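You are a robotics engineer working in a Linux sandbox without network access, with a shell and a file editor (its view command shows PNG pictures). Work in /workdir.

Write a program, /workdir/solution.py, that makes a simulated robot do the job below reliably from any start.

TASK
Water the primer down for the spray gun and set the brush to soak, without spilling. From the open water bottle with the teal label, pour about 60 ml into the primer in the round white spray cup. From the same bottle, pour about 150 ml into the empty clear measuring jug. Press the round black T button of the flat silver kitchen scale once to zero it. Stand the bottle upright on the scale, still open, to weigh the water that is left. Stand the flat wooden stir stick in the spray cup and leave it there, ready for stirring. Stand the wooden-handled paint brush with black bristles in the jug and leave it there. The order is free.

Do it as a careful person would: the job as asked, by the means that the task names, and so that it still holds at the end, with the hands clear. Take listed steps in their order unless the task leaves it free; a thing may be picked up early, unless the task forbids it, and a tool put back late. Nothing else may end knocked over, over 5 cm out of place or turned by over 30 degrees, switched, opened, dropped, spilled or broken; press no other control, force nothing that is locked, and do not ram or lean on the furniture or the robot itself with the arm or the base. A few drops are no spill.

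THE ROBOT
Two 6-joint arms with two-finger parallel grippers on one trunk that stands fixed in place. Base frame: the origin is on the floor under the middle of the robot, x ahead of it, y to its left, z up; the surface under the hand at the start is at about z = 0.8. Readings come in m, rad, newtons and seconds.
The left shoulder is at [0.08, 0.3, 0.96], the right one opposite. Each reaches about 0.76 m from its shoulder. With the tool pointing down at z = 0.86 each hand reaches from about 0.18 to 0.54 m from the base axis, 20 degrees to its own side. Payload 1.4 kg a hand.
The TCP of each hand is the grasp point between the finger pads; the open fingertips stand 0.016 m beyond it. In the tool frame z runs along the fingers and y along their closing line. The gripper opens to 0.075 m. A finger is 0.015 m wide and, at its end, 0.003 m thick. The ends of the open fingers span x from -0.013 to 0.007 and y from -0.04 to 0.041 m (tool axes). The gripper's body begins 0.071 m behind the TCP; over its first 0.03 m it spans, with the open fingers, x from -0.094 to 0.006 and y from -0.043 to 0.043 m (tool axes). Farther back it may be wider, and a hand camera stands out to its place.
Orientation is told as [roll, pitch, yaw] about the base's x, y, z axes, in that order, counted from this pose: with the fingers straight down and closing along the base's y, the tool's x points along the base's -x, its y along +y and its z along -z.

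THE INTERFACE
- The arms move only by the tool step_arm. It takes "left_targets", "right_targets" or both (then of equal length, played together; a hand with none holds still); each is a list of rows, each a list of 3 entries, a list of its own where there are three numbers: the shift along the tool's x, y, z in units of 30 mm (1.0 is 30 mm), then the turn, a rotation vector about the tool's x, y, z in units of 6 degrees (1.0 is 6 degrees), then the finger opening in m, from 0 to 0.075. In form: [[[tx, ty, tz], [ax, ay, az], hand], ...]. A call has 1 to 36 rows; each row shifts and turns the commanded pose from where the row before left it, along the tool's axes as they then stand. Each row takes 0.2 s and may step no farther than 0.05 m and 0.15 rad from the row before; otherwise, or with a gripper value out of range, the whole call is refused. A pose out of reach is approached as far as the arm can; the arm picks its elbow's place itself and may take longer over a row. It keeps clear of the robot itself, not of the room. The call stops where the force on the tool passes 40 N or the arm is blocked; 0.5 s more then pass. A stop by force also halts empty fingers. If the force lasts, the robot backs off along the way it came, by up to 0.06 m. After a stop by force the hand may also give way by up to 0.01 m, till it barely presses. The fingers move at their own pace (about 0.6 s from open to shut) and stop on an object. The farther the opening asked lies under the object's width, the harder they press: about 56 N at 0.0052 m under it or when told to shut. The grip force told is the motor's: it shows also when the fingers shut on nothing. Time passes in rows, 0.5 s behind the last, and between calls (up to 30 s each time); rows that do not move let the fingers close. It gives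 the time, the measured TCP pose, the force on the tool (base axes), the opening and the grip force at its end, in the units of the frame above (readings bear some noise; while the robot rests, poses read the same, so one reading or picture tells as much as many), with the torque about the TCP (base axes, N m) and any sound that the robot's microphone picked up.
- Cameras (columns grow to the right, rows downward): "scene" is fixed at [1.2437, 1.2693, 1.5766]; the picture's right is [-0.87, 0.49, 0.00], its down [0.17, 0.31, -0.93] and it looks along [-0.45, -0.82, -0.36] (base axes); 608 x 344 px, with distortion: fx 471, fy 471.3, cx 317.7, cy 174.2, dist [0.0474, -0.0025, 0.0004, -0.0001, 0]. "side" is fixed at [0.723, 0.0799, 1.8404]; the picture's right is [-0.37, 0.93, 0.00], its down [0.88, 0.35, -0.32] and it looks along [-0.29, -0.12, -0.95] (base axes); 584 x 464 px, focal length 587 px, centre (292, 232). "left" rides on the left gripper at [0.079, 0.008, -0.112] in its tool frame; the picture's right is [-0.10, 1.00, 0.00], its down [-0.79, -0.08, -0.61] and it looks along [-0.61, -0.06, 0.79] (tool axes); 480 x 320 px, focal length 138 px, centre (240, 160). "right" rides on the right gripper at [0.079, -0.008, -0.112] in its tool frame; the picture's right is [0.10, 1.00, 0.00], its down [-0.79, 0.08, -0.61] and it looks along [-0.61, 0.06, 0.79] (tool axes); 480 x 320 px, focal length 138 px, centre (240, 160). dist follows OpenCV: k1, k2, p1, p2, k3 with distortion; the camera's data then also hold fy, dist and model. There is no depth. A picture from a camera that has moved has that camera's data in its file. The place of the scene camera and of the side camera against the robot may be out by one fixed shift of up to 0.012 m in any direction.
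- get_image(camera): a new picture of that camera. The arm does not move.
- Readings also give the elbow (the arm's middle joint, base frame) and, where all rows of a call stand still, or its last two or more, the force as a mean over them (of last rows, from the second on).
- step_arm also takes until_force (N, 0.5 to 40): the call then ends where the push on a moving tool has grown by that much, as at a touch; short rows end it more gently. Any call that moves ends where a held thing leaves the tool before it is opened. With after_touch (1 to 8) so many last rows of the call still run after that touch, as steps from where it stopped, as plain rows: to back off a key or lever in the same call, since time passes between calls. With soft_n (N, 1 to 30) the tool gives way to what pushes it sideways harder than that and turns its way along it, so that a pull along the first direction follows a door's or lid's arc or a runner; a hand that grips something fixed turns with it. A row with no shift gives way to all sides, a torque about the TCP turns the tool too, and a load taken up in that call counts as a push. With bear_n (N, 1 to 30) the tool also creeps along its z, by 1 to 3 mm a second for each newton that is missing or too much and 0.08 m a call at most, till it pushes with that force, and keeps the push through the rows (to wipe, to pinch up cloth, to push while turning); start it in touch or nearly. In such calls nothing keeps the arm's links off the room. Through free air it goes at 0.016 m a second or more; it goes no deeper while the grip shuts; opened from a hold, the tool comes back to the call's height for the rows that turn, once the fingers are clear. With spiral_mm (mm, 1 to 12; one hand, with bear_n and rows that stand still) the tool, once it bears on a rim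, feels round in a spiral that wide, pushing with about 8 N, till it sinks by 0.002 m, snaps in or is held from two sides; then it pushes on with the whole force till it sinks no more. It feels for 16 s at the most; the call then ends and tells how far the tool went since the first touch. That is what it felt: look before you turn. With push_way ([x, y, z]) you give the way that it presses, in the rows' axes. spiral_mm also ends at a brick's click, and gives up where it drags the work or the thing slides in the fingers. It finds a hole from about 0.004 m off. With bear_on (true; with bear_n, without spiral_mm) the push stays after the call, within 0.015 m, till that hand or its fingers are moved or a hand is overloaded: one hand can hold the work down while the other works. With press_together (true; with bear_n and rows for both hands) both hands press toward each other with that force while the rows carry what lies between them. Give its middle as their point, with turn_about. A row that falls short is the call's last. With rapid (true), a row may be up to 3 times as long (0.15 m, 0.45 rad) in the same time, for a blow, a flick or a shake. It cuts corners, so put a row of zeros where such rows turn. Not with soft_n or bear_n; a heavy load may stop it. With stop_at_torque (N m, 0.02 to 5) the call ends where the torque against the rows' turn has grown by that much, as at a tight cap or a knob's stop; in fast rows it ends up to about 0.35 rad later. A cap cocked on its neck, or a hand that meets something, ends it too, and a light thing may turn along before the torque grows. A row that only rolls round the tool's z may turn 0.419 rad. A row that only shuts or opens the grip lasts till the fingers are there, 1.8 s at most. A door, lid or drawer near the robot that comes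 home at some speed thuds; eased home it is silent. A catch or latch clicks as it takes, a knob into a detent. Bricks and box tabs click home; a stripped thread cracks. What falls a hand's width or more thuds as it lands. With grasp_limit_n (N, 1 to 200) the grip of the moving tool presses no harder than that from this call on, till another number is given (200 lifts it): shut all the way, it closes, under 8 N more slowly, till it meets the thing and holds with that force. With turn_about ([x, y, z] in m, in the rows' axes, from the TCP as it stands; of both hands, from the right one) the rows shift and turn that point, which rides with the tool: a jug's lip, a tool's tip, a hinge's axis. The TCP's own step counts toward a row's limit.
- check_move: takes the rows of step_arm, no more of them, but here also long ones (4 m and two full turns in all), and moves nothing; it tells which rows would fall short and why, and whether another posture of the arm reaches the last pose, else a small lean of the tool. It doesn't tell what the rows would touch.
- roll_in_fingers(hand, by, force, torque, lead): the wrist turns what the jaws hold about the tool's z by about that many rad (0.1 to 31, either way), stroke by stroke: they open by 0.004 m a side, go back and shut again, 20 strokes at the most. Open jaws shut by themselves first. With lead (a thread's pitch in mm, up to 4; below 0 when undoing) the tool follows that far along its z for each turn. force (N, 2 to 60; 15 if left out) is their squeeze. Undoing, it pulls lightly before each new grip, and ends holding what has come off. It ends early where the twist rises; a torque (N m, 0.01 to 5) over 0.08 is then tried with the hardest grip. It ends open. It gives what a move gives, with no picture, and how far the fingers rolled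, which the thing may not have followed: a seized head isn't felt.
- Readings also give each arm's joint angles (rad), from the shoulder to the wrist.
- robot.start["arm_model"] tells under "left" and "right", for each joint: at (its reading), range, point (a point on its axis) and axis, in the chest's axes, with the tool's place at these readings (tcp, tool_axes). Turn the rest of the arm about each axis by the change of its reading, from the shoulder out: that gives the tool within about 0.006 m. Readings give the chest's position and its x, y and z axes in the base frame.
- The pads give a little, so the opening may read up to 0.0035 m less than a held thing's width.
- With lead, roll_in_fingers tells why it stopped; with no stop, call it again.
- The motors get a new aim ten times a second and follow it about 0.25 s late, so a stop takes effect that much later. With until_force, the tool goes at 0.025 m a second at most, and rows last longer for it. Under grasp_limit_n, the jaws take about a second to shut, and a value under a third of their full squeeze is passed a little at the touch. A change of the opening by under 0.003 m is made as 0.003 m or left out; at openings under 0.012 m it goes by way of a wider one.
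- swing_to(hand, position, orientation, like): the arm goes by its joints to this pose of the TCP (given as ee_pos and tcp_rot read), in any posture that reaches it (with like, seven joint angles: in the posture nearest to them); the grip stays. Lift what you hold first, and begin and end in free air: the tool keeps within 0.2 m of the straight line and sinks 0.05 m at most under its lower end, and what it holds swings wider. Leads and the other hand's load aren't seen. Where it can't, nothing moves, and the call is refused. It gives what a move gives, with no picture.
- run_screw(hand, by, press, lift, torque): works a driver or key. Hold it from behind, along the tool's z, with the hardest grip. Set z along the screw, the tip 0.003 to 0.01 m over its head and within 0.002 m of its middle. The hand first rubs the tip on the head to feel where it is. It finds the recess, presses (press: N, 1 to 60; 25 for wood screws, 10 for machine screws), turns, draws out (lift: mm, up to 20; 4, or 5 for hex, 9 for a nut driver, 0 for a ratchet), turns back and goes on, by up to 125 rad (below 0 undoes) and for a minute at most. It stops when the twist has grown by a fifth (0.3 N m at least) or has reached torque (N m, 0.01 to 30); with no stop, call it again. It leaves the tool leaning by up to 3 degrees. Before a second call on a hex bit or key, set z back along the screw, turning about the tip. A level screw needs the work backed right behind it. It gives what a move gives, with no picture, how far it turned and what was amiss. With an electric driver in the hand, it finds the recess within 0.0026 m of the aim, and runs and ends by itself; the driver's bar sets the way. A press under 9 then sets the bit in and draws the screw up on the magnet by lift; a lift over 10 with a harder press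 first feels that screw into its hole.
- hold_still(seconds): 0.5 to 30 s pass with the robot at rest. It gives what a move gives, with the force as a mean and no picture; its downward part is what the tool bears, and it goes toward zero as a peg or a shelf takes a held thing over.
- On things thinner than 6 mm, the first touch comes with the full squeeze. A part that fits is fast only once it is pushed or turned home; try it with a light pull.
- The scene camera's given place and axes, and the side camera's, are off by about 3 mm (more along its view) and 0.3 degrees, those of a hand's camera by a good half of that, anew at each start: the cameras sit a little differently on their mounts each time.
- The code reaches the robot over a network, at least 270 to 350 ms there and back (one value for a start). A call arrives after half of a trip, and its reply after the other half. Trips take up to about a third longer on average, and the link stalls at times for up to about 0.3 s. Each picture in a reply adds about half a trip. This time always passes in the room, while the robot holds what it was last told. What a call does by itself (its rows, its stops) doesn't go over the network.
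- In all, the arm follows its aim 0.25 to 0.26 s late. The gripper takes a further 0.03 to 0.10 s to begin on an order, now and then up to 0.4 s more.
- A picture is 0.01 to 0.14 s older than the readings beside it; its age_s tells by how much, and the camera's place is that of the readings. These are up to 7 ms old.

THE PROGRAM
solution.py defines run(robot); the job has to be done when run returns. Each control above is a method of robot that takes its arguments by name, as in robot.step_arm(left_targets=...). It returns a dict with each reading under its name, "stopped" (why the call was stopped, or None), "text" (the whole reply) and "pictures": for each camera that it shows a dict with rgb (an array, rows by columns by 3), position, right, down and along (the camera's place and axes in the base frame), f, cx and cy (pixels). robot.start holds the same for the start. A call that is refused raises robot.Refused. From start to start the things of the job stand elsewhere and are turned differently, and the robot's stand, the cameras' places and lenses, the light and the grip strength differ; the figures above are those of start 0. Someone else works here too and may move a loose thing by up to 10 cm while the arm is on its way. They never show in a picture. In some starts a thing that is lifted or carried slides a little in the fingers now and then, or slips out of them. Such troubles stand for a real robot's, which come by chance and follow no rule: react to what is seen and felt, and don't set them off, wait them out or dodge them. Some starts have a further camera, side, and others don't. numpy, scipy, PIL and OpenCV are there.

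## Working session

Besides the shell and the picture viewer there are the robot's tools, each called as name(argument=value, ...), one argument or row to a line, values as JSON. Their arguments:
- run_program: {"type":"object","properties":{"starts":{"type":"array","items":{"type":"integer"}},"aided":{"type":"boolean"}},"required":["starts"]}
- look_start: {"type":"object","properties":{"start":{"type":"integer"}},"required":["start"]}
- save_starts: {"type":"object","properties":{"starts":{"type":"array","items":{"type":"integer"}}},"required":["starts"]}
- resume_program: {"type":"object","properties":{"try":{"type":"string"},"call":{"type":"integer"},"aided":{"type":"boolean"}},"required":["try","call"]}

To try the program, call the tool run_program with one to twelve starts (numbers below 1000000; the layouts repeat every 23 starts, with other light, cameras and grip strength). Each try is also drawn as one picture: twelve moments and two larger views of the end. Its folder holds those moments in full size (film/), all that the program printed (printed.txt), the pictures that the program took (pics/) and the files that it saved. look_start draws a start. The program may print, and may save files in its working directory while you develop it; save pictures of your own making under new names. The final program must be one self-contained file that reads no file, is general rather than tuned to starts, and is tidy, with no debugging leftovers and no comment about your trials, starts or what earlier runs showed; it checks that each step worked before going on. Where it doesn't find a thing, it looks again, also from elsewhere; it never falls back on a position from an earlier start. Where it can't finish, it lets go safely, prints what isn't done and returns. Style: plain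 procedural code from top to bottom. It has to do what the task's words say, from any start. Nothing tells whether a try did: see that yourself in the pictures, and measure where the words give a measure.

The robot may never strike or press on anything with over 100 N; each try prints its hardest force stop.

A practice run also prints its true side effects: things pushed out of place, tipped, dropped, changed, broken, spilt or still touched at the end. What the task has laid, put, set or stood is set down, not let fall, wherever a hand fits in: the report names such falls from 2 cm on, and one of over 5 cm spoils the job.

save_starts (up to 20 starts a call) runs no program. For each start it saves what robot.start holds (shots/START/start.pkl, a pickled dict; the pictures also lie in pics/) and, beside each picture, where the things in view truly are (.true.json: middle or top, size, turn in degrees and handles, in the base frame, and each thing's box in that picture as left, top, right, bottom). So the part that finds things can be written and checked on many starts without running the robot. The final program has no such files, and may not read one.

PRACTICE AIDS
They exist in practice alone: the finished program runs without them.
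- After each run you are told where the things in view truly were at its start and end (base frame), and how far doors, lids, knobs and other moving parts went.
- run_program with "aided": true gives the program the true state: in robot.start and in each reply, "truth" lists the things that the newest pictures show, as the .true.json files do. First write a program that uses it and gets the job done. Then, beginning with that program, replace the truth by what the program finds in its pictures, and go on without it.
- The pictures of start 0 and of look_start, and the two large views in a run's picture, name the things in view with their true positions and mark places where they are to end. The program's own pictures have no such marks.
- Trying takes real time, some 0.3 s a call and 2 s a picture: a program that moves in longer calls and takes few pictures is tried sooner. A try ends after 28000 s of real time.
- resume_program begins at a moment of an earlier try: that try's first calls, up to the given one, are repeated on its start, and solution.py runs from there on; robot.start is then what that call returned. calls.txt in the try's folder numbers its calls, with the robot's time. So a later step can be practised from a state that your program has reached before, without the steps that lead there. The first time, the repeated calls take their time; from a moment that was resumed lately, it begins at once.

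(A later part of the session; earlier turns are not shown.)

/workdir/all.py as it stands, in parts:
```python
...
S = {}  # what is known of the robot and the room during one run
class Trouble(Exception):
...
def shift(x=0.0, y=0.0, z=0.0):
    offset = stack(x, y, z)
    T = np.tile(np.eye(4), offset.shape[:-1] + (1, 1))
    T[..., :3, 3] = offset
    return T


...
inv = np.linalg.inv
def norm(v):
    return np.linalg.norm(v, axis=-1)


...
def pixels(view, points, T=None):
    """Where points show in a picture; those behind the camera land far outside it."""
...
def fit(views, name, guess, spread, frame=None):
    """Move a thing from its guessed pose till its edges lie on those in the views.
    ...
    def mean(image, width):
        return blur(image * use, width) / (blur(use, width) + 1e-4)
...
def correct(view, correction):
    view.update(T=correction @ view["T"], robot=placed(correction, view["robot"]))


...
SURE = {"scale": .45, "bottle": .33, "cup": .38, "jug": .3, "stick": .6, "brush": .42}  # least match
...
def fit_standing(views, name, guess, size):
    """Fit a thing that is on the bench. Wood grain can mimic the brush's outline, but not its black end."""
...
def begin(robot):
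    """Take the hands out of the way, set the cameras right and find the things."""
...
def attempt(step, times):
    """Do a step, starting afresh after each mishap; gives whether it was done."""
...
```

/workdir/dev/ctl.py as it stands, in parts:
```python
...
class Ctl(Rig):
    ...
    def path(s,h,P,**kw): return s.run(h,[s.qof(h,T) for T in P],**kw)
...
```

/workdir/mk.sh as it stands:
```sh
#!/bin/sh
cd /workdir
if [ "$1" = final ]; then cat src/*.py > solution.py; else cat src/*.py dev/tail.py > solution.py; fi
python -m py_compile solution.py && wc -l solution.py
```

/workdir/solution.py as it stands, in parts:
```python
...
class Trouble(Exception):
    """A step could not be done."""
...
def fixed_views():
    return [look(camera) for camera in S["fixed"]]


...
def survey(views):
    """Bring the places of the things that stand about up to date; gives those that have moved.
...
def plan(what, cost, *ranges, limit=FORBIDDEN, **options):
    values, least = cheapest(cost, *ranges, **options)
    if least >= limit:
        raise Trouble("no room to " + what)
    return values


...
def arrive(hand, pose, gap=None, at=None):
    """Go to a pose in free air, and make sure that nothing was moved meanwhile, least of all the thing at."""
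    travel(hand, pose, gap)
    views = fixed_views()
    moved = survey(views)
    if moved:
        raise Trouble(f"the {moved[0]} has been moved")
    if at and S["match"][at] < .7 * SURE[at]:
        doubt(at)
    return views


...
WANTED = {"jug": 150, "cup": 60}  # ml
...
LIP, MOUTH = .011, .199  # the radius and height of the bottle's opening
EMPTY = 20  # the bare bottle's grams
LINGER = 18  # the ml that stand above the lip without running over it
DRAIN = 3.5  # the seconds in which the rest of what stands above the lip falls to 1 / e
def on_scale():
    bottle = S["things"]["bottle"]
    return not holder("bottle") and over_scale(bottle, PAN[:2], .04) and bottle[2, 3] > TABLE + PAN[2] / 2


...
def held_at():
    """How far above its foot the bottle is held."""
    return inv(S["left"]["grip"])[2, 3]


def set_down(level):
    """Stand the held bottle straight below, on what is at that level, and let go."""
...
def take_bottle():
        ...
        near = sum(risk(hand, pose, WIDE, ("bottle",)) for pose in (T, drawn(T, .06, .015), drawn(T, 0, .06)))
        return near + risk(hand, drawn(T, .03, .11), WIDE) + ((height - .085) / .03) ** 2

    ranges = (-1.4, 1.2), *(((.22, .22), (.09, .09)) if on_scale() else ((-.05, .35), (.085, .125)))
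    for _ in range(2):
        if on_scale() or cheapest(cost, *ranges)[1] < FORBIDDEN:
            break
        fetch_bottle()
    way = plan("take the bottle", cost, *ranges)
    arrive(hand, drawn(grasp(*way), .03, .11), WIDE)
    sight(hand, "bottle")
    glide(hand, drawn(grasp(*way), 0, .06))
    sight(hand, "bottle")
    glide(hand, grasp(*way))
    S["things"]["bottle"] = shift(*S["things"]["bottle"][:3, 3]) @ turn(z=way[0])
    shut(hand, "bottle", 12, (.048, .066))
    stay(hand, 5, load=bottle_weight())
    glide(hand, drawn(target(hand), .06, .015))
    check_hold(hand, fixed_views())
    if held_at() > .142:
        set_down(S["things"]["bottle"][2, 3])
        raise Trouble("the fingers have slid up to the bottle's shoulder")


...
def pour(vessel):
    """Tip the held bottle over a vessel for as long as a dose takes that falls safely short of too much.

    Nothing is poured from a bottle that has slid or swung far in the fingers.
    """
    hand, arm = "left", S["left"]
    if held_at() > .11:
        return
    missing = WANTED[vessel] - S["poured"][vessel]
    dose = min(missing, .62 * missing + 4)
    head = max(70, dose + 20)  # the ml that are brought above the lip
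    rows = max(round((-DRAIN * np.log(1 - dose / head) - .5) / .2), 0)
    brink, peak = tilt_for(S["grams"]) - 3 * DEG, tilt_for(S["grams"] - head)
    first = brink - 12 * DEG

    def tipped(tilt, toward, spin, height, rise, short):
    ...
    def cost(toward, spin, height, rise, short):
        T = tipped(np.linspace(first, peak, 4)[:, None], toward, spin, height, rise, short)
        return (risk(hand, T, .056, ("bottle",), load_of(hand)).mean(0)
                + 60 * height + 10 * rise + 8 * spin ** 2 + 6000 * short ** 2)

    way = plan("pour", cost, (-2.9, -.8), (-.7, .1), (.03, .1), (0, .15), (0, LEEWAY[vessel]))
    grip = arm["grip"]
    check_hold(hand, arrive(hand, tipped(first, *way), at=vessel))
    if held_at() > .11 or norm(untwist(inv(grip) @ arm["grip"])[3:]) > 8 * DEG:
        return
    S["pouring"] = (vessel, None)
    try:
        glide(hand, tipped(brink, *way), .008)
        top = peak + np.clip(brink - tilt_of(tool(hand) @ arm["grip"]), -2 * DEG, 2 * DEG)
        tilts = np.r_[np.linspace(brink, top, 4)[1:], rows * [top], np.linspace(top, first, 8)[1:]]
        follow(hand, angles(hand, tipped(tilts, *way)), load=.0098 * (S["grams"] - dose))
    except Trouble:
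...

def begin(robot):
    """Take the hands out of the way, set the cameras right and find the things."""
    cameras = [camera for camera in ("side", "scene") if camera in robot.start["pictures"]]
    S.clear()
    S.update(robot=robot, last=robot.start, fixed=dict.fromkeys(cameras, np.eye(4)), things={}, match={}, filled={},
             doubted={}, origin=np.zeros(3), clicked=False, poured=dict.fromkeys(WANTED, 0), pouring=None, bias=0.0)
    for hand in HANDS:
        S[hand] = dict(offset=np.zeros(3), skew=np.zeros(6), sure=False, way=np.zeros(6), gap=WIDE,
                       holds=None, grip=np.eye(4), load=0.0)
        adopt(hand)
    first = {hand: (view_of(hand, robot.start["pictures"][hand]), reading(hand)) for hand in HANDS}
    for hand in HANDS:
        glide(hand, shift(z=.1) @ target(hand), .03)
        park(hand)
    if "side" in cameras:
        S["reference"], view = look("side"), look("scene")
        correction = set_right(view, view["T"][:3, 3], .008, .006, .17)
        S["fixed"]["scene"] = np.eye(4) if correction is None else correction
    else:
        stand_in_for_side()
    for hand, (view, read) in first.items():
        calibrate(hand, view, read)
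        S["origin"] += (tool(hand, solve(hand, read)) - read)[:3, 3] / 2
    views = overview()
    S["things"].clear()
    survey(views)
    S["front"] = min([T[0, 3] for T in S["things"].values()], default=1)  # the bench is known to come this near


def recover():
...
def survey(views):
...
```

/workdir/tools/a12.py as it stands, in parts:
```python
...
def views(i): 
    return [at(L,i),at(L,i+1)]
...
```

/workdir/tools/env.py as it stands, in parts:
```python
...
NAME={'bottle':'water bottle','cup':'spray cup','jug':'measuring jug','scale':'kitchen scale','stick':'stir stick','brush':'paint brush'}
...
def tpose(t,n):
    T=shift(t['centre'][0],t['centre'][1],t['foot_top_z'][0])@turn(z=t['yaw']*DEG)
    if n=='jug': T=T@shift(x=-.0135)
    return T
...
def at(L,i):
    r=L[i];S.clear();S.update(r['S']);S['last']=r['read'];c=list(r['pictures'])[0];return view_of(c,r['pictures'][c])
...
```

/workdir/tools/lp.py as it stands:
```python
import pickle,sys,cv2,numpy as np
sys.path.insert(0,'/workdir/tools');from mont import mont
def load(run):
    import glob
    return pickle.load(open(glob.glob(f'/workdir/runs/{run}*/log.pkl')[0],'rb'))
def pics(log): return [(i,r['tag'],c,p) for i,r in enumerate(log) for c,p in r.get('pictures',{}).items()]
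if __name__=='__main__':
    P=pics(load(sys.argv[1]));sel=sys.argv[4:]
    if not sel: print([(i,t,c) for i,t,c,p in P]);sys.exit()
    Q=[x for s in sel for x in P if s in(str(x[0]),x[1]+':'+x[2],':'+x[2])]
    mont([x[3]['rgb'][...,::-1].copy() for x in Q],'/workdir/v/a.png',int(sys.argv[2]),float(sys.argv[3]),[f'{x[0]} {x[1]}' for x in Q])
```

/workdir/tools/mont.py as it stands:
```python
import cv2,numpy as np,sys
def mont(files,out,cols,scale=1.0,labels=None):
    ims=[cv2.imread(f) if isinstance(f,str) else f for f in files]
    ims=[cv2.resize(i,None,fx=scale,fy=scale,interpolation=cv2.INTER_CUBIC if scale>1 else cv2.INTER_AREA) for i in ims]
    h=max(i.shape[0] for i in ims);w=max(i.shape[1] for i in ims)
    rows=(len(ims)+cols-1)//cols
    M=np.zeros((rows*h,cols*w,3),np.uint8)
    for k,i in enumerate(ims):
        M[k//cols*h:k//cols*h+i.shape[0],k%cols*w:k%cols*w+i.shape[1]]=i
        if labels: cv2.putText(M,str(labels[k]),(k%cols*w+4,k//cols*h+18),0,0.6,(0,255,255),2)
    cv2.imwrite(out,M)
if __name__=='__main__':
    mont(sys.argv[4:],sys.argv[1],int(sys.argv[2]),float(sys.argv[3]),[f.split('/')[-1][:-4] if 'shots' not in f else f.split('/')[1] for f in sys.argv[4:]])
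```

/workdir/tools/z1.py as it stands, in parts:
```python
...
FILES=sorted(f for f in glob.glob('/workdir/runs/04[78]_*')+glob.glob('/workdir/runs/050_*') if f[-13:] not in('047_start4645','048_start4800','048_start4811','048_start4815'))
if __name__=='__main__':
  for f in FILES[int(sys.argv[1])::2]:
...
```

View /tmp/m.png

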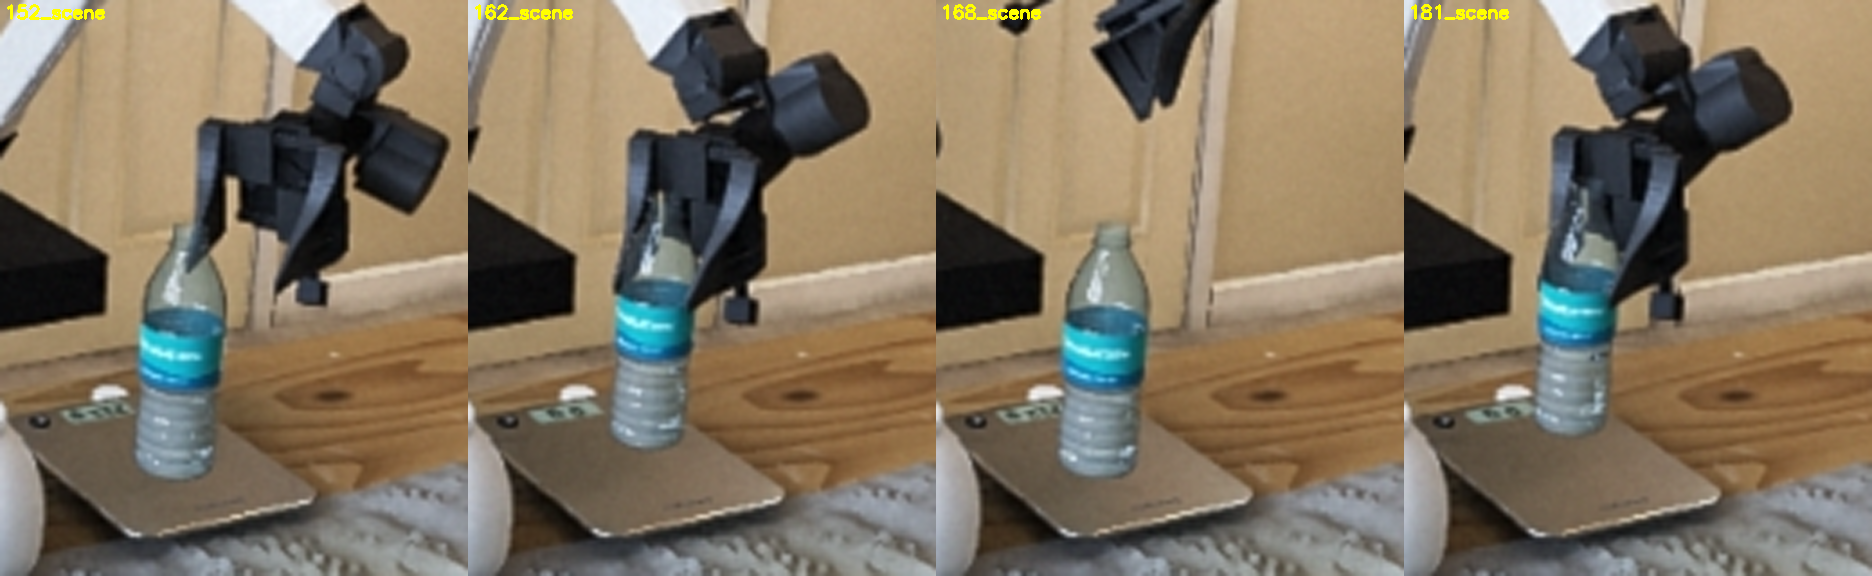

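```bash
cd /workdir && cat > dev/resume.py <<'E'
def _run(robot):
    begin(robot)
    attempt(zero_scale,3)
    attempt(share_water,1)
E
./mk.sh
cat > tools/a14.py <<'E'
from env import *
from multiprocessing import Pool
import copy
def errs(tr):
    E={n:(S['things'][n]-tpose(tr[NAME[n]],n))[:2,3] for n in S['things'] if NAME[n] in tr and n!='jug'}
    m=np.median(list(E.values()),0)
    return {n:1e3*norm(e-m) for n,e in E.items()}
def one(f):
    L=pickle.load(open(f,'rb'));tr=L[3]['tr']
    V=[at(L,2),at(L,3)];S['things']={};S['match']={};S['filled']={}
    for n in SURE:
        if NAME[n] in tr:
            p,m,_=fit_standing(V[:1],n,tpose(tr[NAME[n]],n),.01 if n=='jug' else .006)
            if n in('stick','brush','scale'):S['things'][n]=p
    off=np.median([(S['things'][n]-tpose(tr[NAME[n]],n))[:3,3] for n in S['things']],0)
    S['things']={n:shift(*off)@tpose(tr[NAME[n]],n) for n in SURE if NAME[n] in tr and n!='jug'}
    S['things']['jug']=fit_standing(V,'jug',shift(*off)@tpose(tr[NAME['jug']],'jug'),.012)[0]
    for n in S['things']: S['things'][n]=fit_standing(V,n,S['things'][n],.004)[0]
    m0={n:fit_standing(V,n,S['things'][n],.001)[1] for n in S['things']};e0=errs(tr)
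    P=np.array([T[:3,3] for T in S['things'].values()]);uv=pixels(V[1],P)
    q0=fit(V[1:],'all',np.eye(4),np.full(6,1e-6))[1]
    for k in range(2):
        world,q,_=fit(V[1:],'all',np.eye(4),np.repeat([.003,.005],3),V[1]['T'])
        correct(V[1],inv(world))
        for n in S['things']: S['things'][n]=fit_standing(V,n,S['things'][n],.004)[0]
    m1={n:fit_standing(V,n,S['things'][n],.001)[1] for n in S['things']};e1=errs(tr)
    d=(pixels(V[1],P)-uv).mean(0)
    print(os.path.basename(f),f'all {q0:.2f}>{q:.2f} px',d.round(1),' '.join(f'{n[:3]} {m0[n]:.2f}>{m1[n]:.2f}' for n in m0),'| err',' '.join(f'{e0[n]:.0f}>{e1[n]:.0f}' for n in e0),flush=True)
    return q0,q,np.mean(list(e0.values())),np.mean(list(e1.values())),max(e0.values()),max(e1.values())
if __name__=='__main__':
    with Pool(2) as p: R=p.map(one,sorted(glob.glob('/tmp/beg/*.pkl')),1)
    print(np.mean(R,0),np.max(R,0))
E
OMP_NUM_THREADS=1 OPENBLAS_NUM_THREADS=1 nohup python tools/a14.py > /tmp/a14.txt 2>&1 &
```

```text
1835 solution.py
```

run_program(
  starts=[6035],
  aided=true,
)

```text
start 6035: the program ran to its end; ended at 734 s after 267 calls; force stops 0; side effects: none; picture: runs/069_start6035/film.png
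truly, at the start (base frame, m): kitchen scale tare button middle [0.404, 0.225, 0.819], slid to -0.0 (shut 0.0, open 0.002); water bottle middle [0.753, 0.195, 0.9], turned -165.0 degrees; spray cup middle [0.551, 0.07, 0.86], turned -41.0 degrees; measuring jug middle [0.52, -0.125, 0.872], turned -90.0 degrees; kitchen scale pan top [0.508, 0.28, 0.818], turned -90.0 degrees; stir stick middle [0.37, 0.08, 0.802], turned -90.0 degrees; paint brush middle [0.369, -0.215, 0.808], turned -180.0 degrees; water bottle cap middle [0.36, 0.32, 0.805], turned -90.0 degrees; kitchen scale middle [0.49, 0.28, 0.809], turned -90.0 degrees
truly, at the end (base frame, m): kitchen scale tare button middle [0.404, 0.225, 0.819], slid to -0.0 (shut 0.0, open 0.002); water bottle middle [0.51, 0.281, 0.917], turned 127.0 degrees; spray cup middle [0.551, 0.07, 0.86], turned -41.0 degrees; measuring jug middle [0.52, -0.125, 0.872], turned -90.0 degrees; kitchen scale pan top [0.508, 0.28, 0.818], turned -90.0 degrees; stir stick middle [0.37, 0.08, 0.802], turned -90.0 degrees; paint brush middle [0.369, -0.215, 0.808], turned -180.0 degrees; water bottle cap middle [0.36, 0.32, 0.805], turned -90.0 degrees; kitchen scale middle [0.49, 0.28, 0.809], turned -90.0 degrees
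truly, parts that move: kitchen scale tare button slides from 0 (shut) to 2 (open) mm: -0 at the start, -0 to 2 on the way, -0 at the end
```

```bash
cd /workdir; tail -32 runs/069_start6035/out.txt | cut -c1-200; cat /tmp/a14.txt | cut -c1-170
```

```text
   l #253 n=12 at [0.522 0.187 0.967] err [-4  2 -2] [0.4 0.2 0.4] op 0.0567 7.5 F [1.6, -0.7, -2.0]
 POURED ('cup', 17.02)
> stand_bottle scale #254 t=690.4 real=1947
 plan [-1.134] cost 0.14
 plan bent cost 0.54
   l #255 n=40 at [0.513 0.278 0.95 ] err [-5  2 -4] [ 0.   0.7 -0. ] op 0.0567 7.1 F [-0.3, -1.9, 0.6]
 survey sca 0.71/98[ 0 -4] cup 0.76/111[-2 -3] jug 0.56/163 sti 0.78/140[-1 -3] bru 0.62/104[-2  0] 
 fit bottle side256+scene257 q=0.53 w=141 moved [1 1 0] [ 0. -2. -0.] | vs truth [-4 -3  0] tilt 1.8/1
 fit bottle side256+scene257 q=0.52 w=141 moved [1 1 1] [-0.  0. -0.] | vs truth [-4 -3  0] tilt 0.7/1
 fit bottle side256+scene257 q=0.53 w=141 moved [  1   1 -12] [-0. -2. -0.] | vs truth [-4 -3  0] tilt 1.8/1
 fit bottle side256+scene257 q=0.53 w=141 moved [0 0 0] [-0. -0.  0.] | vs truth [-4 -3  0] tilt 1.9/1
 fit bottle side256+scene257 q=0.53 w=140 moved [ 1  1 12] [-0.  -2.9 -0. ] | vs truth [-4 -3  0] tilt 2.7/1
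 fit bottle side256+scene257 q=0.53 w=140 moved [0 0 0] [-0. -0. -0.] | vs truth [-4 -3  0] tilt 2.7/1
 fit bottle side256+scene257 q=0.53 w=141 moved [  1   1 -36] [ 0.  -2.1 -0. ] | vs truth [-4 -3  0] tilt 1.9/1
 fit bottle side256+scene257 q=0.53 w=141 moved [0 0 0] [-0.  -0.1  0. ] | vs truth [-4 -3  0] tilt 2.0/1
 fit bottle side256+scene257 q=0.52 w=140 moved [ 1  1 35] [ 0.  -2.7  0. ] | vs truth [-4 -3 -1] tilt 2.5/1
 fit bottle side256+scene257 q=0.53 w=141 moved [0 0 0] [-0.  0.  0.] | vs truth [-4 -3 -1] tilt 2.5/1
   l #258 n=12 at [0.512 0.277 0.9  ] err [-2  3  4] [-0.3 -0.3  0.3] op 0.0567 7.0 F [-1.1, 0.6, 3.5]
   l #259 n=5 at [0.512 0.277 0.9  ] err [-2  1  4] [-0.9 -0.8  0.1] op 0.0556 10.1 F [2.8, 3.9, 2.8]
   l #260 n=1 at [0.512 0.277 0.9  ] err [-4  1  0] [-0.7 -0.3 -0.1] op 0.0748 0.1 F [0.0, 1.4, 0.9]
   l #261 n=10 at [0.479 0.348 0.917] err [-4  1 -1] [-0.3  0.1  0.4] op 0.0748 0.1 F [0.1, 1.9, -0.6]
> read_scale #262 t=713.6 real=2026
 plan [-1.7    1.229  0.141] cost 4.91
 plan bent cost 0.68
   l #262 n=24 at [0.397 0.221 0.861] err [-2  3 -3] [ 0.1 -0.3  0.2] op 0.0748 0.1 F [0.0, -0.2, 1.3]
 fit scale left263 q=0.81 w=64 moved [-2  1 -1] [-1.4  0.3 -0.1] | vs truth [-2 -3 -1] tilt 1.4/0
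 display 135
WEIGH 135 {'jug': 149, 'cup': 61} bias -0.3
> park left #264 t=719.8 real=2037
 plan bent cost 0.65
   l #264 n=34 at [0.29 0.45 1.05] err [-5  0 -6] [-0.5  1.1  0.2] op 0.0748 0.1 F [1.6, -0.2, 1.9]
END {'jug': 149, 'cup': 61} 135 t 732.5 real 2050 calls 268
5201.pkl all 0.45>0.59 px [1. 2.] sca 0.55>0.79 bot 0.50>0.52 cup 0.63>0.67 sti 0.86>0.93 bru 0.54>0.59 jug 0.45>0.49 | err 2>2 3>2 1>1 0>1 1>1
5200.pkl all 0.46>0.63 px [1.6 2.2] sca 0.56>0.79 bot 0.52>0.57 cup 0.63>0.78 sti 0.81>0.85 bru 0.48>0.53 jug 0.42>0.50 | err 5>3 7>7 3>2 1>0 2>4
5205.pkl all 0.52>0.53 px [0.  0.1] sca 0.75>0.78 bot 0.61>0.63 cup 0.53>0.54 sti 0.74>0.74 bru 0.56>0.56 jug 0.54>0.54 | err 2>2 3>2 1>1 0>0 1>1
5202.pkl all 0.56>0.59 px [-0.5  0.2] sca 0.70>0.73 bot 0.53>0.53 cup 0.63>0.64 sti 0.84>0.85 bru 0.65>0.67 jug 0.57>0.58 | err 3>3 3>4 1>1 1>1 3>3
5206.pkl all 0.46>0.51 px [-0.8  0.5] sca 0.75>0.77 bot 0.54>0.56 cup 0.65>0.67 sti 0.77>0.78 bru 0.52>0.58 jug 0.49>0.51 | err 1>1 2>2 0>0 1>1 2>2
5210.pkl all 0.43>0.54 px [1.7 1.9] sca 0.59>0.83 bot 0.51>0.52 cup 0.68>0.77 sti 0.72>0.74 bru 0.50>0.51 jug 0.36>0.42 | err 3>2 3>3 1>0 1>1 1>2
5214.pkl all 0.61>0.64 px [0.7 0.4] sca 0.82>0.87 bot 0.52>0.52 cup 0.65>0.66 sti 0.85>0.86 bru 0.60>0.62 jug 0.52>0.53 | err 1>2 1>1 1>1 0>0 2>2
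5211.pkl all 0.58>0.69 px [0.7 1.4] sca 0.72>0.91 bot 0.63>0.66 cup 0.66>0.71 sti 0.86>0.91 bru 0.57>0.60 jug 0.50>0.53 | err 1>1 2>3 0>0 1>1 2>2
5216.pkl all 0.52>0.64 px [0.9 1.4] sca 0.64>0.86 bot 0.50>0.55 cup 0.71>0.76 sti 0.84>0.86 bru 0.57>0.59 jug 0.47>0.48 | err 2>1 5>5 1>1 1>1 3>4
5219.pkl all 0.48>0.53 px [-0.1  1.1] sca 0.52>0.57 bot 0.58>0.57 cup 0.64>0.65 sti 0.84>0.90 bru 0.62>0.61 jug 0.54>0.56 | err 1>1 3>3 0>0 1>1 2>2
5321.pkl all 0.58>0.59 px [-0.4  0.3] sca 0.72>0.74 bot 0.61>0.61 cup 0.67>0.68 sti 0.77>0.77 bru 0.53>0.54 jug 0.55>0.56 | err 1>1 4>4 0>0 1>1 4>4
5323.pkl all 0.52>0.56 px [-1.4  0.7] sca 0.68>0.73 bot 0.57>0.56 cup 0.73>0.79 sti 0.74>0.75 bru 0.54>0.59 jug 0.49>0.54 | err 2>2 6>6 2>1 1>1 5>4
5326.pkl all 0.50>0.63 px [1.5 1.5] sca 0.67>0.87 bot 0.49>0.62 cup 0.68>0.80 sti 0.72>0.72 bru 0.53>0.55 jug 0.50>0.53 | err 2>1 5>4 1>1 0>0 3>4
5327.pkl all 0.49>0.59 px [1.1 1.6] sca 0.65>0.85 bot 0.53>0.53 cup 0.64>0.69 sti 0.76>0.78 bru 0.56>0.61 jug 0.53>0.56 | err 1>1 4>4 0>0 0>0 1>2
5333.pkl all 0.55>0.56 px [-0.1 -0.2] sca 0.73>0.75 bot 0.56>0.56 cup 0.47>0.47 sti 0.90>0.90 bru 0.63>0.65 jug 0.58>0.59 | err 1>1 1>1 1>1 1>1 2>2
5332.pkl all 0.61>0.64 px [-0.8  0.4] sca 0.77>0.86 bot 0.57>0.57 cup 0.69>0.72 sti 0.81>0.81 bru 0.63>0.66 jug 0.51>0.52 | err 2>1 4>4 1>1 1>1 2>2
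5334.pkl all 0.66>0.66 px [-0.3  0.1] sca 0.79>0.81 bot 0.55>0.55 cup 0.68>0.68 sti 0.92>0.92 bru 0.60>0.61 jug 0.50>0.50 | err 2>2 2>2 0>0 1>1 4>4
5335.pkl all 0.45>0.63 px [0.3 1.9] sca 0.60>0.87 bot 0.49>0.53 cup 0.51>0.58 sti 0.98>1.01 bru 0.61>0.64 jug 0.55>0.57 | err 3>3 1>1 0>0 1>1 2>2
5336.pkl all 0.51>0.64 px [1.2 1.5] sca 0.72>0.91 bot 0.60>0.64 cup 0.65>0.70 sti 0.84>0.85 bru 0.59>0.63 jug 0.56>0.58 | err 1>0 2>1 1>1 1>0 1>2
5342.pkl all 0.37>0.59 px [1.  2.6] sca 0.58>0.92 bot 0.52>0.55 cup 0.50>0.60 sti 0.90>0.96 bru 0.60>0.64 jug 0.59>0.63 | err 1>1 3>1 0>0 0>0 1>1
5406.pkl all 0.46>0.57 px [1.1 1.9] sca 0.63>0.88 bot 0.47>0.49 cup 0.47>0.49 sti 0.97>1.03 bru 0.54>0.54 jug 0.49>0.50 | err 2>2 3>2 0>0 1>1 2>2
5407.pkl all 0.60>0.68 px [0.7 0.8] sca 0.72>0.85 bot 0.63>0.64 cup 0.77>0.81 sti 0.81>0.81 bru 0.55>0.57 jug 0.48>0.49 | err 2>2 5>5 1>1 0>0 3>3
5408.pkl all 0.44>0.57 px [0.6 1.7] sca 0.66>0.90 bot 0.47>0.52 cup 0.52>0.55 sti 0.86>0.92 bru 0.53>0.53 jug 0.45>0.47 | err 1>0 2>2 0>1 1>0 0>1
5409.pkl all 0.63>0.64 px [0.2 0.1] sca 0.89>0.90 bot 0.60>0.60 cup 0.58>0.59 sti 0.82>0.82 bru 0.58>0.59 jug 0.62>0.62 | err 2>2 2>2 0>0 1>1 1>1
5410.pkl all 0.47>0.57 px [0.9 1.2] sca 0.65>0.86 bot 0.62>0.65 cup 0.49>0.51 sti 0.94>0.97 bru 0.60>0.61 jug 0.46>0.47 | err 3>2 2>2 1>1 2>1 3>3
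5412.pkl all 0.60>0.60 px [0. 0.] sca 0.86>0.87 bot 0.63>0.63 cup 0.62>0.62 sti 0.80>0.80 bru 0.59>0.59 jug 0.55>0.55 | err 3>3 1>1 0>0 1>1 2>2
5416.pkl all 0.55>0.58 px [-0.8  0.1] sca 0.69>0.72 bot 0.50>0.49 cup 0.72>0.74 sti 0.80>0.80 bru 0.58>0.62 jug 0.54>0.56 | err 1>1 4>4 0>0 0>0 3>3
5414.pkl all 0.57>0.59 px [-0.5  0.1] sca 0.70>0.72 bot 0.57>0.58 cup 0.71>0.72 sti 0.80>0.81 bru 0.64>0.65 jug 0.54>0.55 | err 1>1 4>4 1>1 0>0 2>2
5420.pkl all 0.56>0.58 px [-0.  -0.1] sca 0.75>0.78 bot 0.56>0.58 cup 0.71>0.72 sti 0.68>0.69 bru 0.57>0.57 jug 0.55>0.56 | err 1>2 4>4 1>1 0>0 3>3
5417.pkl all 0.52>0.59 px [1.3 1.2] sca 0.67>0.80 bot 0.51>0.57 cup 0.64>0.72 sti 0.78>0.79 bru 0.56>0.60 jug 0.45>0.49 | err 1>1 3>3 2>0 2>0 1>2
5421.pkl all 0.62>0.66 px [0.7 0.4] sca 0.76>0.84 bot 0.67>0.68 cup 0.68>0.71 sti 0.89>0.88 bru 0.62>0.65 jug 0.49>0.53 | err 0>0 2>2 1>1 1>0 1>2
5601.pkl all 0.57>0.59 px [-0.8 -0. ] sca 0.72>0.75 bot 0.64>0.65 cup 0.76>0.76 sti 0.78>0.78 bru 0.65>0.66 jug 0.43>0.46 | err 2>2 3>2 0>0 1>1 3>3
5602.pkl all 0.52>0.66 px [0.8 1.7] sca 0.67>0.90 bot 0.59>0.62 cup 0.64>0.69 sti 0.84>0.90 bru 0.56>0.60 jug 0.47>0.49 | err 1>0 3>3 1>0 1>0 1>2
5603.pkl all 0.48>0.61 px [1. 2.] sca 0.59>0.82 bot 0.55>0.54 cup 0.67>0.74 sti 0.79>0.83 bru 0.55>0.60 jug 0.50>0.54 | err 3>2 2>1 0>0 1>1 2>2
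5604.pkl all 0.56>0.60 px [0.7 1. ] sca 0.64>0.78 bot 0.55>0.56 cup 0.55>0.59 sti 0.89>0.90 bru 0.54>0.57 jug 0.49>0.49 | err 3>0 2>2 1>1 1>0 1>2
5605.pkl all 0.46>0.61 px [2.  1.7] sca 0.52>0.76 bot 0.50>0.53 cup 0.54>0.61 sti 0.76>0.80 bru 0.55>0.59 jug 0.41>0.52 | err 2>2 7>5 2>2 2>1 1>1
5606.pkl all 0.51>0.53 px [-0.6  0.2] sca 0.70>0.74 bot 0.57>0.60 cup 0.68>0.69 sti 0.74>0.74 bru 0.51>0.51 jug 0.55>0.55 | err 2>2 4>5 2>2 0>0 3>3
5607.pkl all 0.53>0.61 px [1.4 0.2] sca 0.79>0.91 bot 0.59>0.62 cup 0.71>0.77 sti 0.86>0.87 bru 0.62>0.65 jug 0.51>0.53 | err 2>1 2>2 1>0 0>0 2>3
5608.pkl all 0.49>0.60 px [1.  1.4] sca 0.66>0.90 bot 0.54>0.56 cup 0.69>0.71 sti 0.96>0.96 bru 0.52>0.52 jug 0.47>0.49 | err 2>2 2>2 0>0 2>2 2>3
5609.pkl all 0.52>0.54 px [-0.2 -0. ] sca 0.82>0.84 bot 0.50>0.50 cup 0.57>0.57 sti 0.80>0.80 bru 0.59>0.61 jug 0.52>0.52 | err 2>2 0>0 0>0 1>1 5>5
5610.pkl all 0.59>0.63 px [-0.8  0.5] sca 0.71>0.73 bot 0.56>0.56 cup 0.68>0.70 sti 0.94>0.95 bru 0.53>0.58 jug 0.49>0.52 | err 3>3 3>4 0>1 1>1 3>3
5619.pkl all 0.44>0.52 px [-0.4  1. ] sca 0.75>0.82 bot 0.53>0.53 cup 0.63>0.65 sti 0.79>0.83 bru 0.54>0.56 jug 0.63>0.65 | err 1>1 3>3 0>0 0>0 2>3
5620.pkl all 0.61>0.71 px [1.  1.4] sca 0.70>0.90 bot 0.64>0.64 cup 0.62>0.65 sti 1.00>1.02 bru 0.61>0.65 jug 0.58>0.59 | err 3>1 1>2 1>1 1>1 1>2
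5623.pkl all 0.57>0.60 px [-1.   0.3] sca 0.71>0.77 bot 0.51>0.51 cup 0.69>0.73 sti 0.87>0.87 bru 0.58>0.63 jug 0.50>0.53 | err 0>1 4>4 0>0 0>0 5>4
5628.pkl all 0.58>0.60 px [-0.5  0.1] sca 0.68>0.71 bot 0.61>0.61 cup 0.69>0.70 sti 0.78>0.78 bru 0.61>0.63 jug 0.48>0.49 | err 2>2 1>1 0>0 1>1 2>2
5631.pkl all 0.42>0.55 px [1.7 1.5] sca 0.64>0.86 bot 0.44>0.52 cup 0.70>0.74 sti 0.93>0.92 bru 0.42>0.44 jug 0.43>0.47 | err 3>2 5>4 2>1 0>1 2>3
5700.pkl all 0.58>0.59 px [-0.1 -0. ] sca 0.86>0.88 bot 0.62>0.62 cup 0.60>0.60 sti 0.80>0.79 bru 0.63>0.65 jug 0.53>0.53 | err 2>2 0>0 1>1 0>0 3>3
5701.pkl all 0.58>0.59 px [ 0.2 -0. ] sca 0.86>0.88 bot 0.67>0.67 cup 0.58>0.58 sti 0.87>0.87 bru 0.62>0.63 jug 0.54>0.53 | err 2>2 2>2 2>2 0>0 3>3
5702.pkl all 0.63>0.64 px [-0.4  0.2] sca 0.75>0.77 bot 0.66>0.66 cup 0.74>0.74 sti 0.95>0.96 bru 0.65>0.66 jug 0.57>0.58 | err 2>2 2>2 0>0 2>2 3>3
5703.pkl all 0.56>0.57 px [-0.1  0. ] sca 0.81>0.83 bot 0.56>0.56 cup 0.69>0.69 sti 0.81>0.81 bru 0.59>0.60 jug 0.53>0.54 | err 1>1 2>2 0>0 1>1 2>2
5704.pkl all 0.57>0.57 px [-0.2 -0.1] sca 0.80>0.81 bot 0.49>0.49 cup 0.63>0.64 sti 0.76>0.76 bru 0.60>0.61 jug 0.57>0.57 | err 2>2 3>3 0>0 1>1 1>1
5705.pkl all 0.52>0.58 px [-1.2  1.7] sca 0.62>0.66 bot 0.56>0.57 cup 0.60>0.66 sti 0.98>1.01 bru 0.58>0.60 jug 0.47>0.52 | err 1>0 1>2 0>0 1>1 2>2
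5706.pkl all 0.50>0.56 px [-1.2  1. ] sca 0.65>0.80 bot 0.55>0.56 cup 0.67>0.70 sti 0.73>0.75 bru 0.50>0.54 jug 0.49>0.48 | err 2>2 3>4 0>0 2>1 4>1
5707.pkl all 0.55>0.57 px [-0.6  0.1] sca 0.61>0.65 bot 0.49>0.49 cup 0.68>0.69 sti 0.77>0.77 bru 0.57>0.58 jug 0.55>0.55 | err 2>2 6>7 1>1 0>0 3>3
5708.pkl all 0.56>0.62 px [1.3 0.5] sca 0.62>0.73 bot 0.54>0.60 cup 0.51>0.55 sti 0.85>0.87 bru 0.60>0.63 jug 0.55>0.56 | err 2>0 3>2 1>0 1>1 1>2
5709.pkl all 0.51>0.62 px [1.8 1.5] sca 0.66>0.86 bot 0.61>0.66 cup 0.49>0.55 sti 0.95>0.98 bru 0.53>0.52 jug 0.47>0.51 | err 2>1 4>3 2>2 1>1 0>1
5710.pkl all 0.50>0.57 px [-1.4  0.5] sca 0.72>0.82 bot 0.53>0.54 cup 0.61>0.69 sti 0.72>0.74 bru 0.58>0.63 jug 0.48>0.55 | err 2>2 4>4 1>0 1>0 3>3
5711.pkl all 0.59>0.61 px [-0.4  0.2] sca 0.82>0.86 bot 0.50>0.51 cup 0.69>0.70 sti 0.81>0.80 bru 0.59>0.60 jug 0.59>0.59 | err 2>2 2>2 0>0 1>1 3>3
5712.pkl all 0.53>0.55 px [-0.6  0.4] sca 0.76>0.81 bot 0.58>0.58 cup 0.67>0.68 sti 0.75>0.76 bru 0.54>0.55 jug 0.52>0.52 | err 2>2 4>4 1>1 1>1 3>3
5713.pkl all 0.57>0.69 px [1.  1.7] sca 0.63>0.84 bot 0.61>0.65 cup 0.64>0.71 sti 0.91>0.95 bru 0.54>0.59 jug 0.49>0.50 | err 2>2 2>3 1>1 0>0 1>2
5714.pkl all 0.51>0.58 px [-1.2  1.6] sca 0.64>0.69 bot 0.56>0.56 cup 0.75>0.82 sti 0.90>0.94 bru 0.56>0.61 jug 0.47>0.50 | err 2>2 2>3 1>0 1>0 2>2
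5715.pkl all 0.58>0.59 px [-0.3 -0.1] sca 0.71>0.73 bot 0.56>0.56 cup 0.67>0.68 sti 0.85>0.85 bru 0.62>0.64 jug 0.58>0.58 | err 1>1 2>2 0>0 0>0 1>1
5716.pkl all 0.48>0.60 px [1.2 1.9] sca 0.61>0.82 bot 0.50>0.54 cup 0.67>0.74 sti 0.78>0.79 bru 0.55>0.58 jug 0.41>0.47 | err 1>1 4>4 1>1 0>0 2>2
5717.pkl all 0.51>0.66 px [1.1 1.9] sca 0.65>0.90 bot 0.53>0.57 cup 0.70>0.76 sti 0.79>0.85 bru 0.50>0.55 jug 0.49>0.55 | err 1>1 5>4 1>0 1>1 4>5
5718.pkl all 0.51>0.64 px [0.7 1.7] sca 0.66>0.87 bot 0.50>0.52 cup 0.64>0.69 sti 0.83>0.86 bru 0.55>0.60 jug 0.53>0.56 | err 2>1 2>2 0>1 0>0 2>3
5719.pkl all 0.51>0.64 px [1.6 2. ] sca 0.59>0.81 bot 0.65>0.68 cup 0.58>0.65 sti 0.91>0.93 bru 0.59>0.66 jug 0.47>0.49 | err 2>1 3>3 2>2 1>1 1>1
5720.pkl all 0.48>0.57 px [0.4 1.1] sca 0.70>0.88 bot 0.56>0.58 cup 0.56>0.57 sti 0.85>0.88 bru 0.53>0.53 jug 0.47>0.48 | err 3>2 1>1 1>1 1>1 1>1
5721.pkl all 0.43>0.48 px [1.1 0.4] sca 0.71>0.81 bot 0.58>0.58 cup 0.61>0.60 sti 0.85>0.85 bru 0.53>0.53 jug 0.50>0.52 | err 2>1 3>2 1>1 0>0 1>1
5722.pkl all 0.54>0.59 px [-1.2  0.5] sca 0.74>0.83 bot 0.63>0.63 cup 0.74>0.76 sti 0.74>0.75 bru 0.52>0.57 jug 0.52>0.53 | err 1>1 3>3 0>0 0>0 4>3
5723.pkl all 0.51>0.60 px [-1.2  2.1] sca 0.73>0.78 bot 0.51>0.51 cup 0.72>0.80 sti 0.96>1.01 bru 0.52>0.60 jug 0.45>0.47 | err 1>3 1>1 0>1 1>1 3>1
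5738.pkl all 0.49>0.59 px [0.6 1.4] sca 0.67>0.88 bot 0.53>0.51 cup 0.67>0.70 sti 0.91>0.96 bru 0.41>0.44 jug 0.52>0.54 | err 1>1 4>4 1>1 0>0 3>4
5755.pkl all 0.60>0.65 px [-1.4  0.4] sca 0.68>0.82 bot 0.70>0.71 cup 0.63>0.65 sti 0.99>1.00 bru 0.61>0.65 jug 0.43>0.46 | err 1>1 1>1 0>0 1>1 1>1
6009.pkl all 0.31>0.54 px [1.1 2.8] sca 0.54>0.87 bot 0.48>0.52 cup 0.49>0.59 sti 0.87>0.92 bru 0.57>0.62 jug 0.48>0.52 | err 3>3 4>3 0>0 1>1 4>4
6011.pkl all 0.48>0.51 px [-1.2  0.6] sca 0.66>0.73 bot 0.55>0.57 cup 0.57>0.62 sti 0.77>0.77 bru 0.49>0.51 jug 0.50>0.51 | err 0>0 5>4 1>0 0>0 1>2
6032.pkl all 0.18>0.34 px [0.8 2.5] sca 0.55>0.80 bot 0.39>0.44 cup 0.48>0.47 sti 0.82>0.86 bru 0.56>0.60 jug 0.45>0.47 | err 2>2 2>2 0>0 0>0 2>2
[0.521 0.593 1.662 1.58  3.335 3.216] [0.656 0.706 3.348 3.074 6.722 7.341]
```

```bash
cd /workdir && rm -f dev/resume.py && cat tools/sub.py && python - <<'E'
import sys;sys.path.insert(0,'tools')
import glob
def rep(old,new):
    hit=[f for f in sorted(glob.glob('src/*.py')) if old in open(f).read()]
    assert len(hit)==1,(old,hit)
    s=open(hit[0]).read();assert s.count(old)==1
    open(hit[0],'w').write(s.replace(old,new))
rep('''    views = fixed_views()
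    moved = survey(views)
    if moved:
        raise Trouble(f"the {moved[0]} has been moved")
''','''    views, before = fixed_views(), dict(S["things"])
    for name in survey(views):
        place = S["things"][name][:3, 3]
        if name in before and norm(place - S["seemed"].get(name, 0)) < .01:  # a clear look has ruled that place out
            S["things"][name] = before[name]
        else:
            S["seemed"][name] = place
            raise Trouble(f"the {name} has been moved")
''')
rep('''    S.update(robot=robot, last=robot.start, fixed=dict.fromkeys(cameras, np.eye(4)), things={}, match={}, filled={},
             doubted={}, origin=np.zeros(3), clicked=False, poured=dict.fromkeys(WANTED, 0), pouring=None, bias=0.0)
''','''    S.update(robot=robot, last=robot.start, fixed=dict.fromkeys(cameras, np.eye(4)), origin=np.zeros(3),
             things={}, match={}, filled={}, doubted={}, seemed={},
             clicked=False, poured=dict.fromkeys(WANTED, 0), pouring=None, bias=0.0)
''')
rep('''    S["things"].clear()
    survey(views)
''','''    S["things"].clear()
    survey(views)
    if "side" in cameras:
        align_scene(views)
''')
rep('''def begin(robot):
''','''def align_scene(views):
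    """Make the scene camera agree with the side camera on the things, which it shows better than the bench."""
    if len(S["things"]) < 3:
        return
    scene = views[-1]
    for _ in range(2):
        world = fit([scene], "all", np.eye(4), np.repeat([.003, .005], 3), scene["T"])[0]
        scene["T"], S["fixed"]["scene"] = inv(world) @ scene["T"], inv(world) @ S["fixed"]["scene"]
        survey(views)


def begin(robot):
''')
rep('''    way = plan("take the bottle", cost, *ranges)
''','''    way, highest = plan("take the bottle", cost, *ranges), POUR_HOLD if on_scale() else SHOULDER_HOLD
''')
rep('''    if held_at() > .142:
        set_down(S["things"]["bottle"][2, 3])
        raise Trouble("the fingers have slid up to the bottle's shoulder")
''','''    if held_at() > highest:
        set_down(S["things"]["bottle"][2, 3])
        raise Trouble("the bottle has slid in the fingers")
''')
rep('''    if held_at() > .11:
''','''    if held_at() > POUR_HOLD:
''')
rep('''    if held_at() > .11 or''','''    if held_at() > POUR_HOLD or''')
rep('''EMPTY = 20  # the bare bottle's grams
''','''POUR_HOLD, CARRY_HOLD = .11, .142  # how far above its foot it may be held, at most
EMPTY = 20  # the bare bottle's grams
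''')
rep('SHOULDER_HOLD','CARRY_HOLD')
E
cat > tools/a15.py <<'E'
from env import *
L=load('068_start6032')
V=[at(L,9),at(L,10)];survey(V);print({n:round(m,2) for n,m in S['match'].items()})
align_scene(V);print({n:round(m,2) for n,m in S['match'].items()})
fx=dict(S['fixed']);th=dict(S['things']);mt=dict(S['match'])
for i in (12,30,37):
    for k in (i,i+1): L[k]['S'].update(fixed=fx,things=dict(th),match=dict(mt))
    V=[at(L,i),at(L,i+1)];print(i,survey(V),{n:round(m,2) for n,m in S['match'].items()})
E
time python tools/a15.py; ./mk.sh final; awk 'length>120' solution.py
```

```text
def sub(f,a,b):
    f={'B':'src/b_arm.py','C':'src/c_see.py','D':'src/d_reg.py','E':'src/e_find.py','F':'src/f_plan.py','G':'src/g_task.py','A':'src/a_head.py','T':'dev/tail.py'}.get(f,f)
    f='/workdir/'+f
    s=open(f).read();assert s.count(a)==1,(f,a,s.count(a));open(f,'w').write(s.replace(a,b))
{'scale': np.float64(0.55), 'bottle': np.float64(0.39), 'cup': np.float64(0.49), 'jug': np.float64(0.45), 'stick': np.float64(0.82), 'brush': np.float64(0.56)}
{'scale': np.float64(0.8), 'bottle': np.float64(0.45), 'cup': np.float64(0.47), 'jug': np.float64(0.47), 'stick': np.float64(0.86), 'brush': np.float64(0.6)}
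12 [] {'scale': np.float64(0.86), 'bottle': np.float64(0.44), 'cup': np.float64(0.51), 'jug': np.float64(0.46), 'stick': np.float64(0.89), 'brush': np.float64(0.64)}
30 [] {'scale': np.float64(0.8), 'bottle': np.float64(0.45), 'cup': np.float64(0.44), 'jug': np.float64(0.54), 'stick': np.float64(0.86), 'brush': np.float64(0.61)}
37 [] {'scale': np.float64(0.8), 'bottle': np.float64(0.45), 'cup': np.float64(0.44), 'jug': np.float64(0.54), 'stick': np.float64(0.86), 'brush': np.float64(0.61)}
1764 solution.py
real	0m27.107s
user	0m35.214s
sys	0m1.128s
```

```bash
cd /workdir && cp solution.py /tmp/final_v18.py && cp -r src /tmp/src_v18 && grep -c "_say\|open(" solution.py
```

```text
0
```

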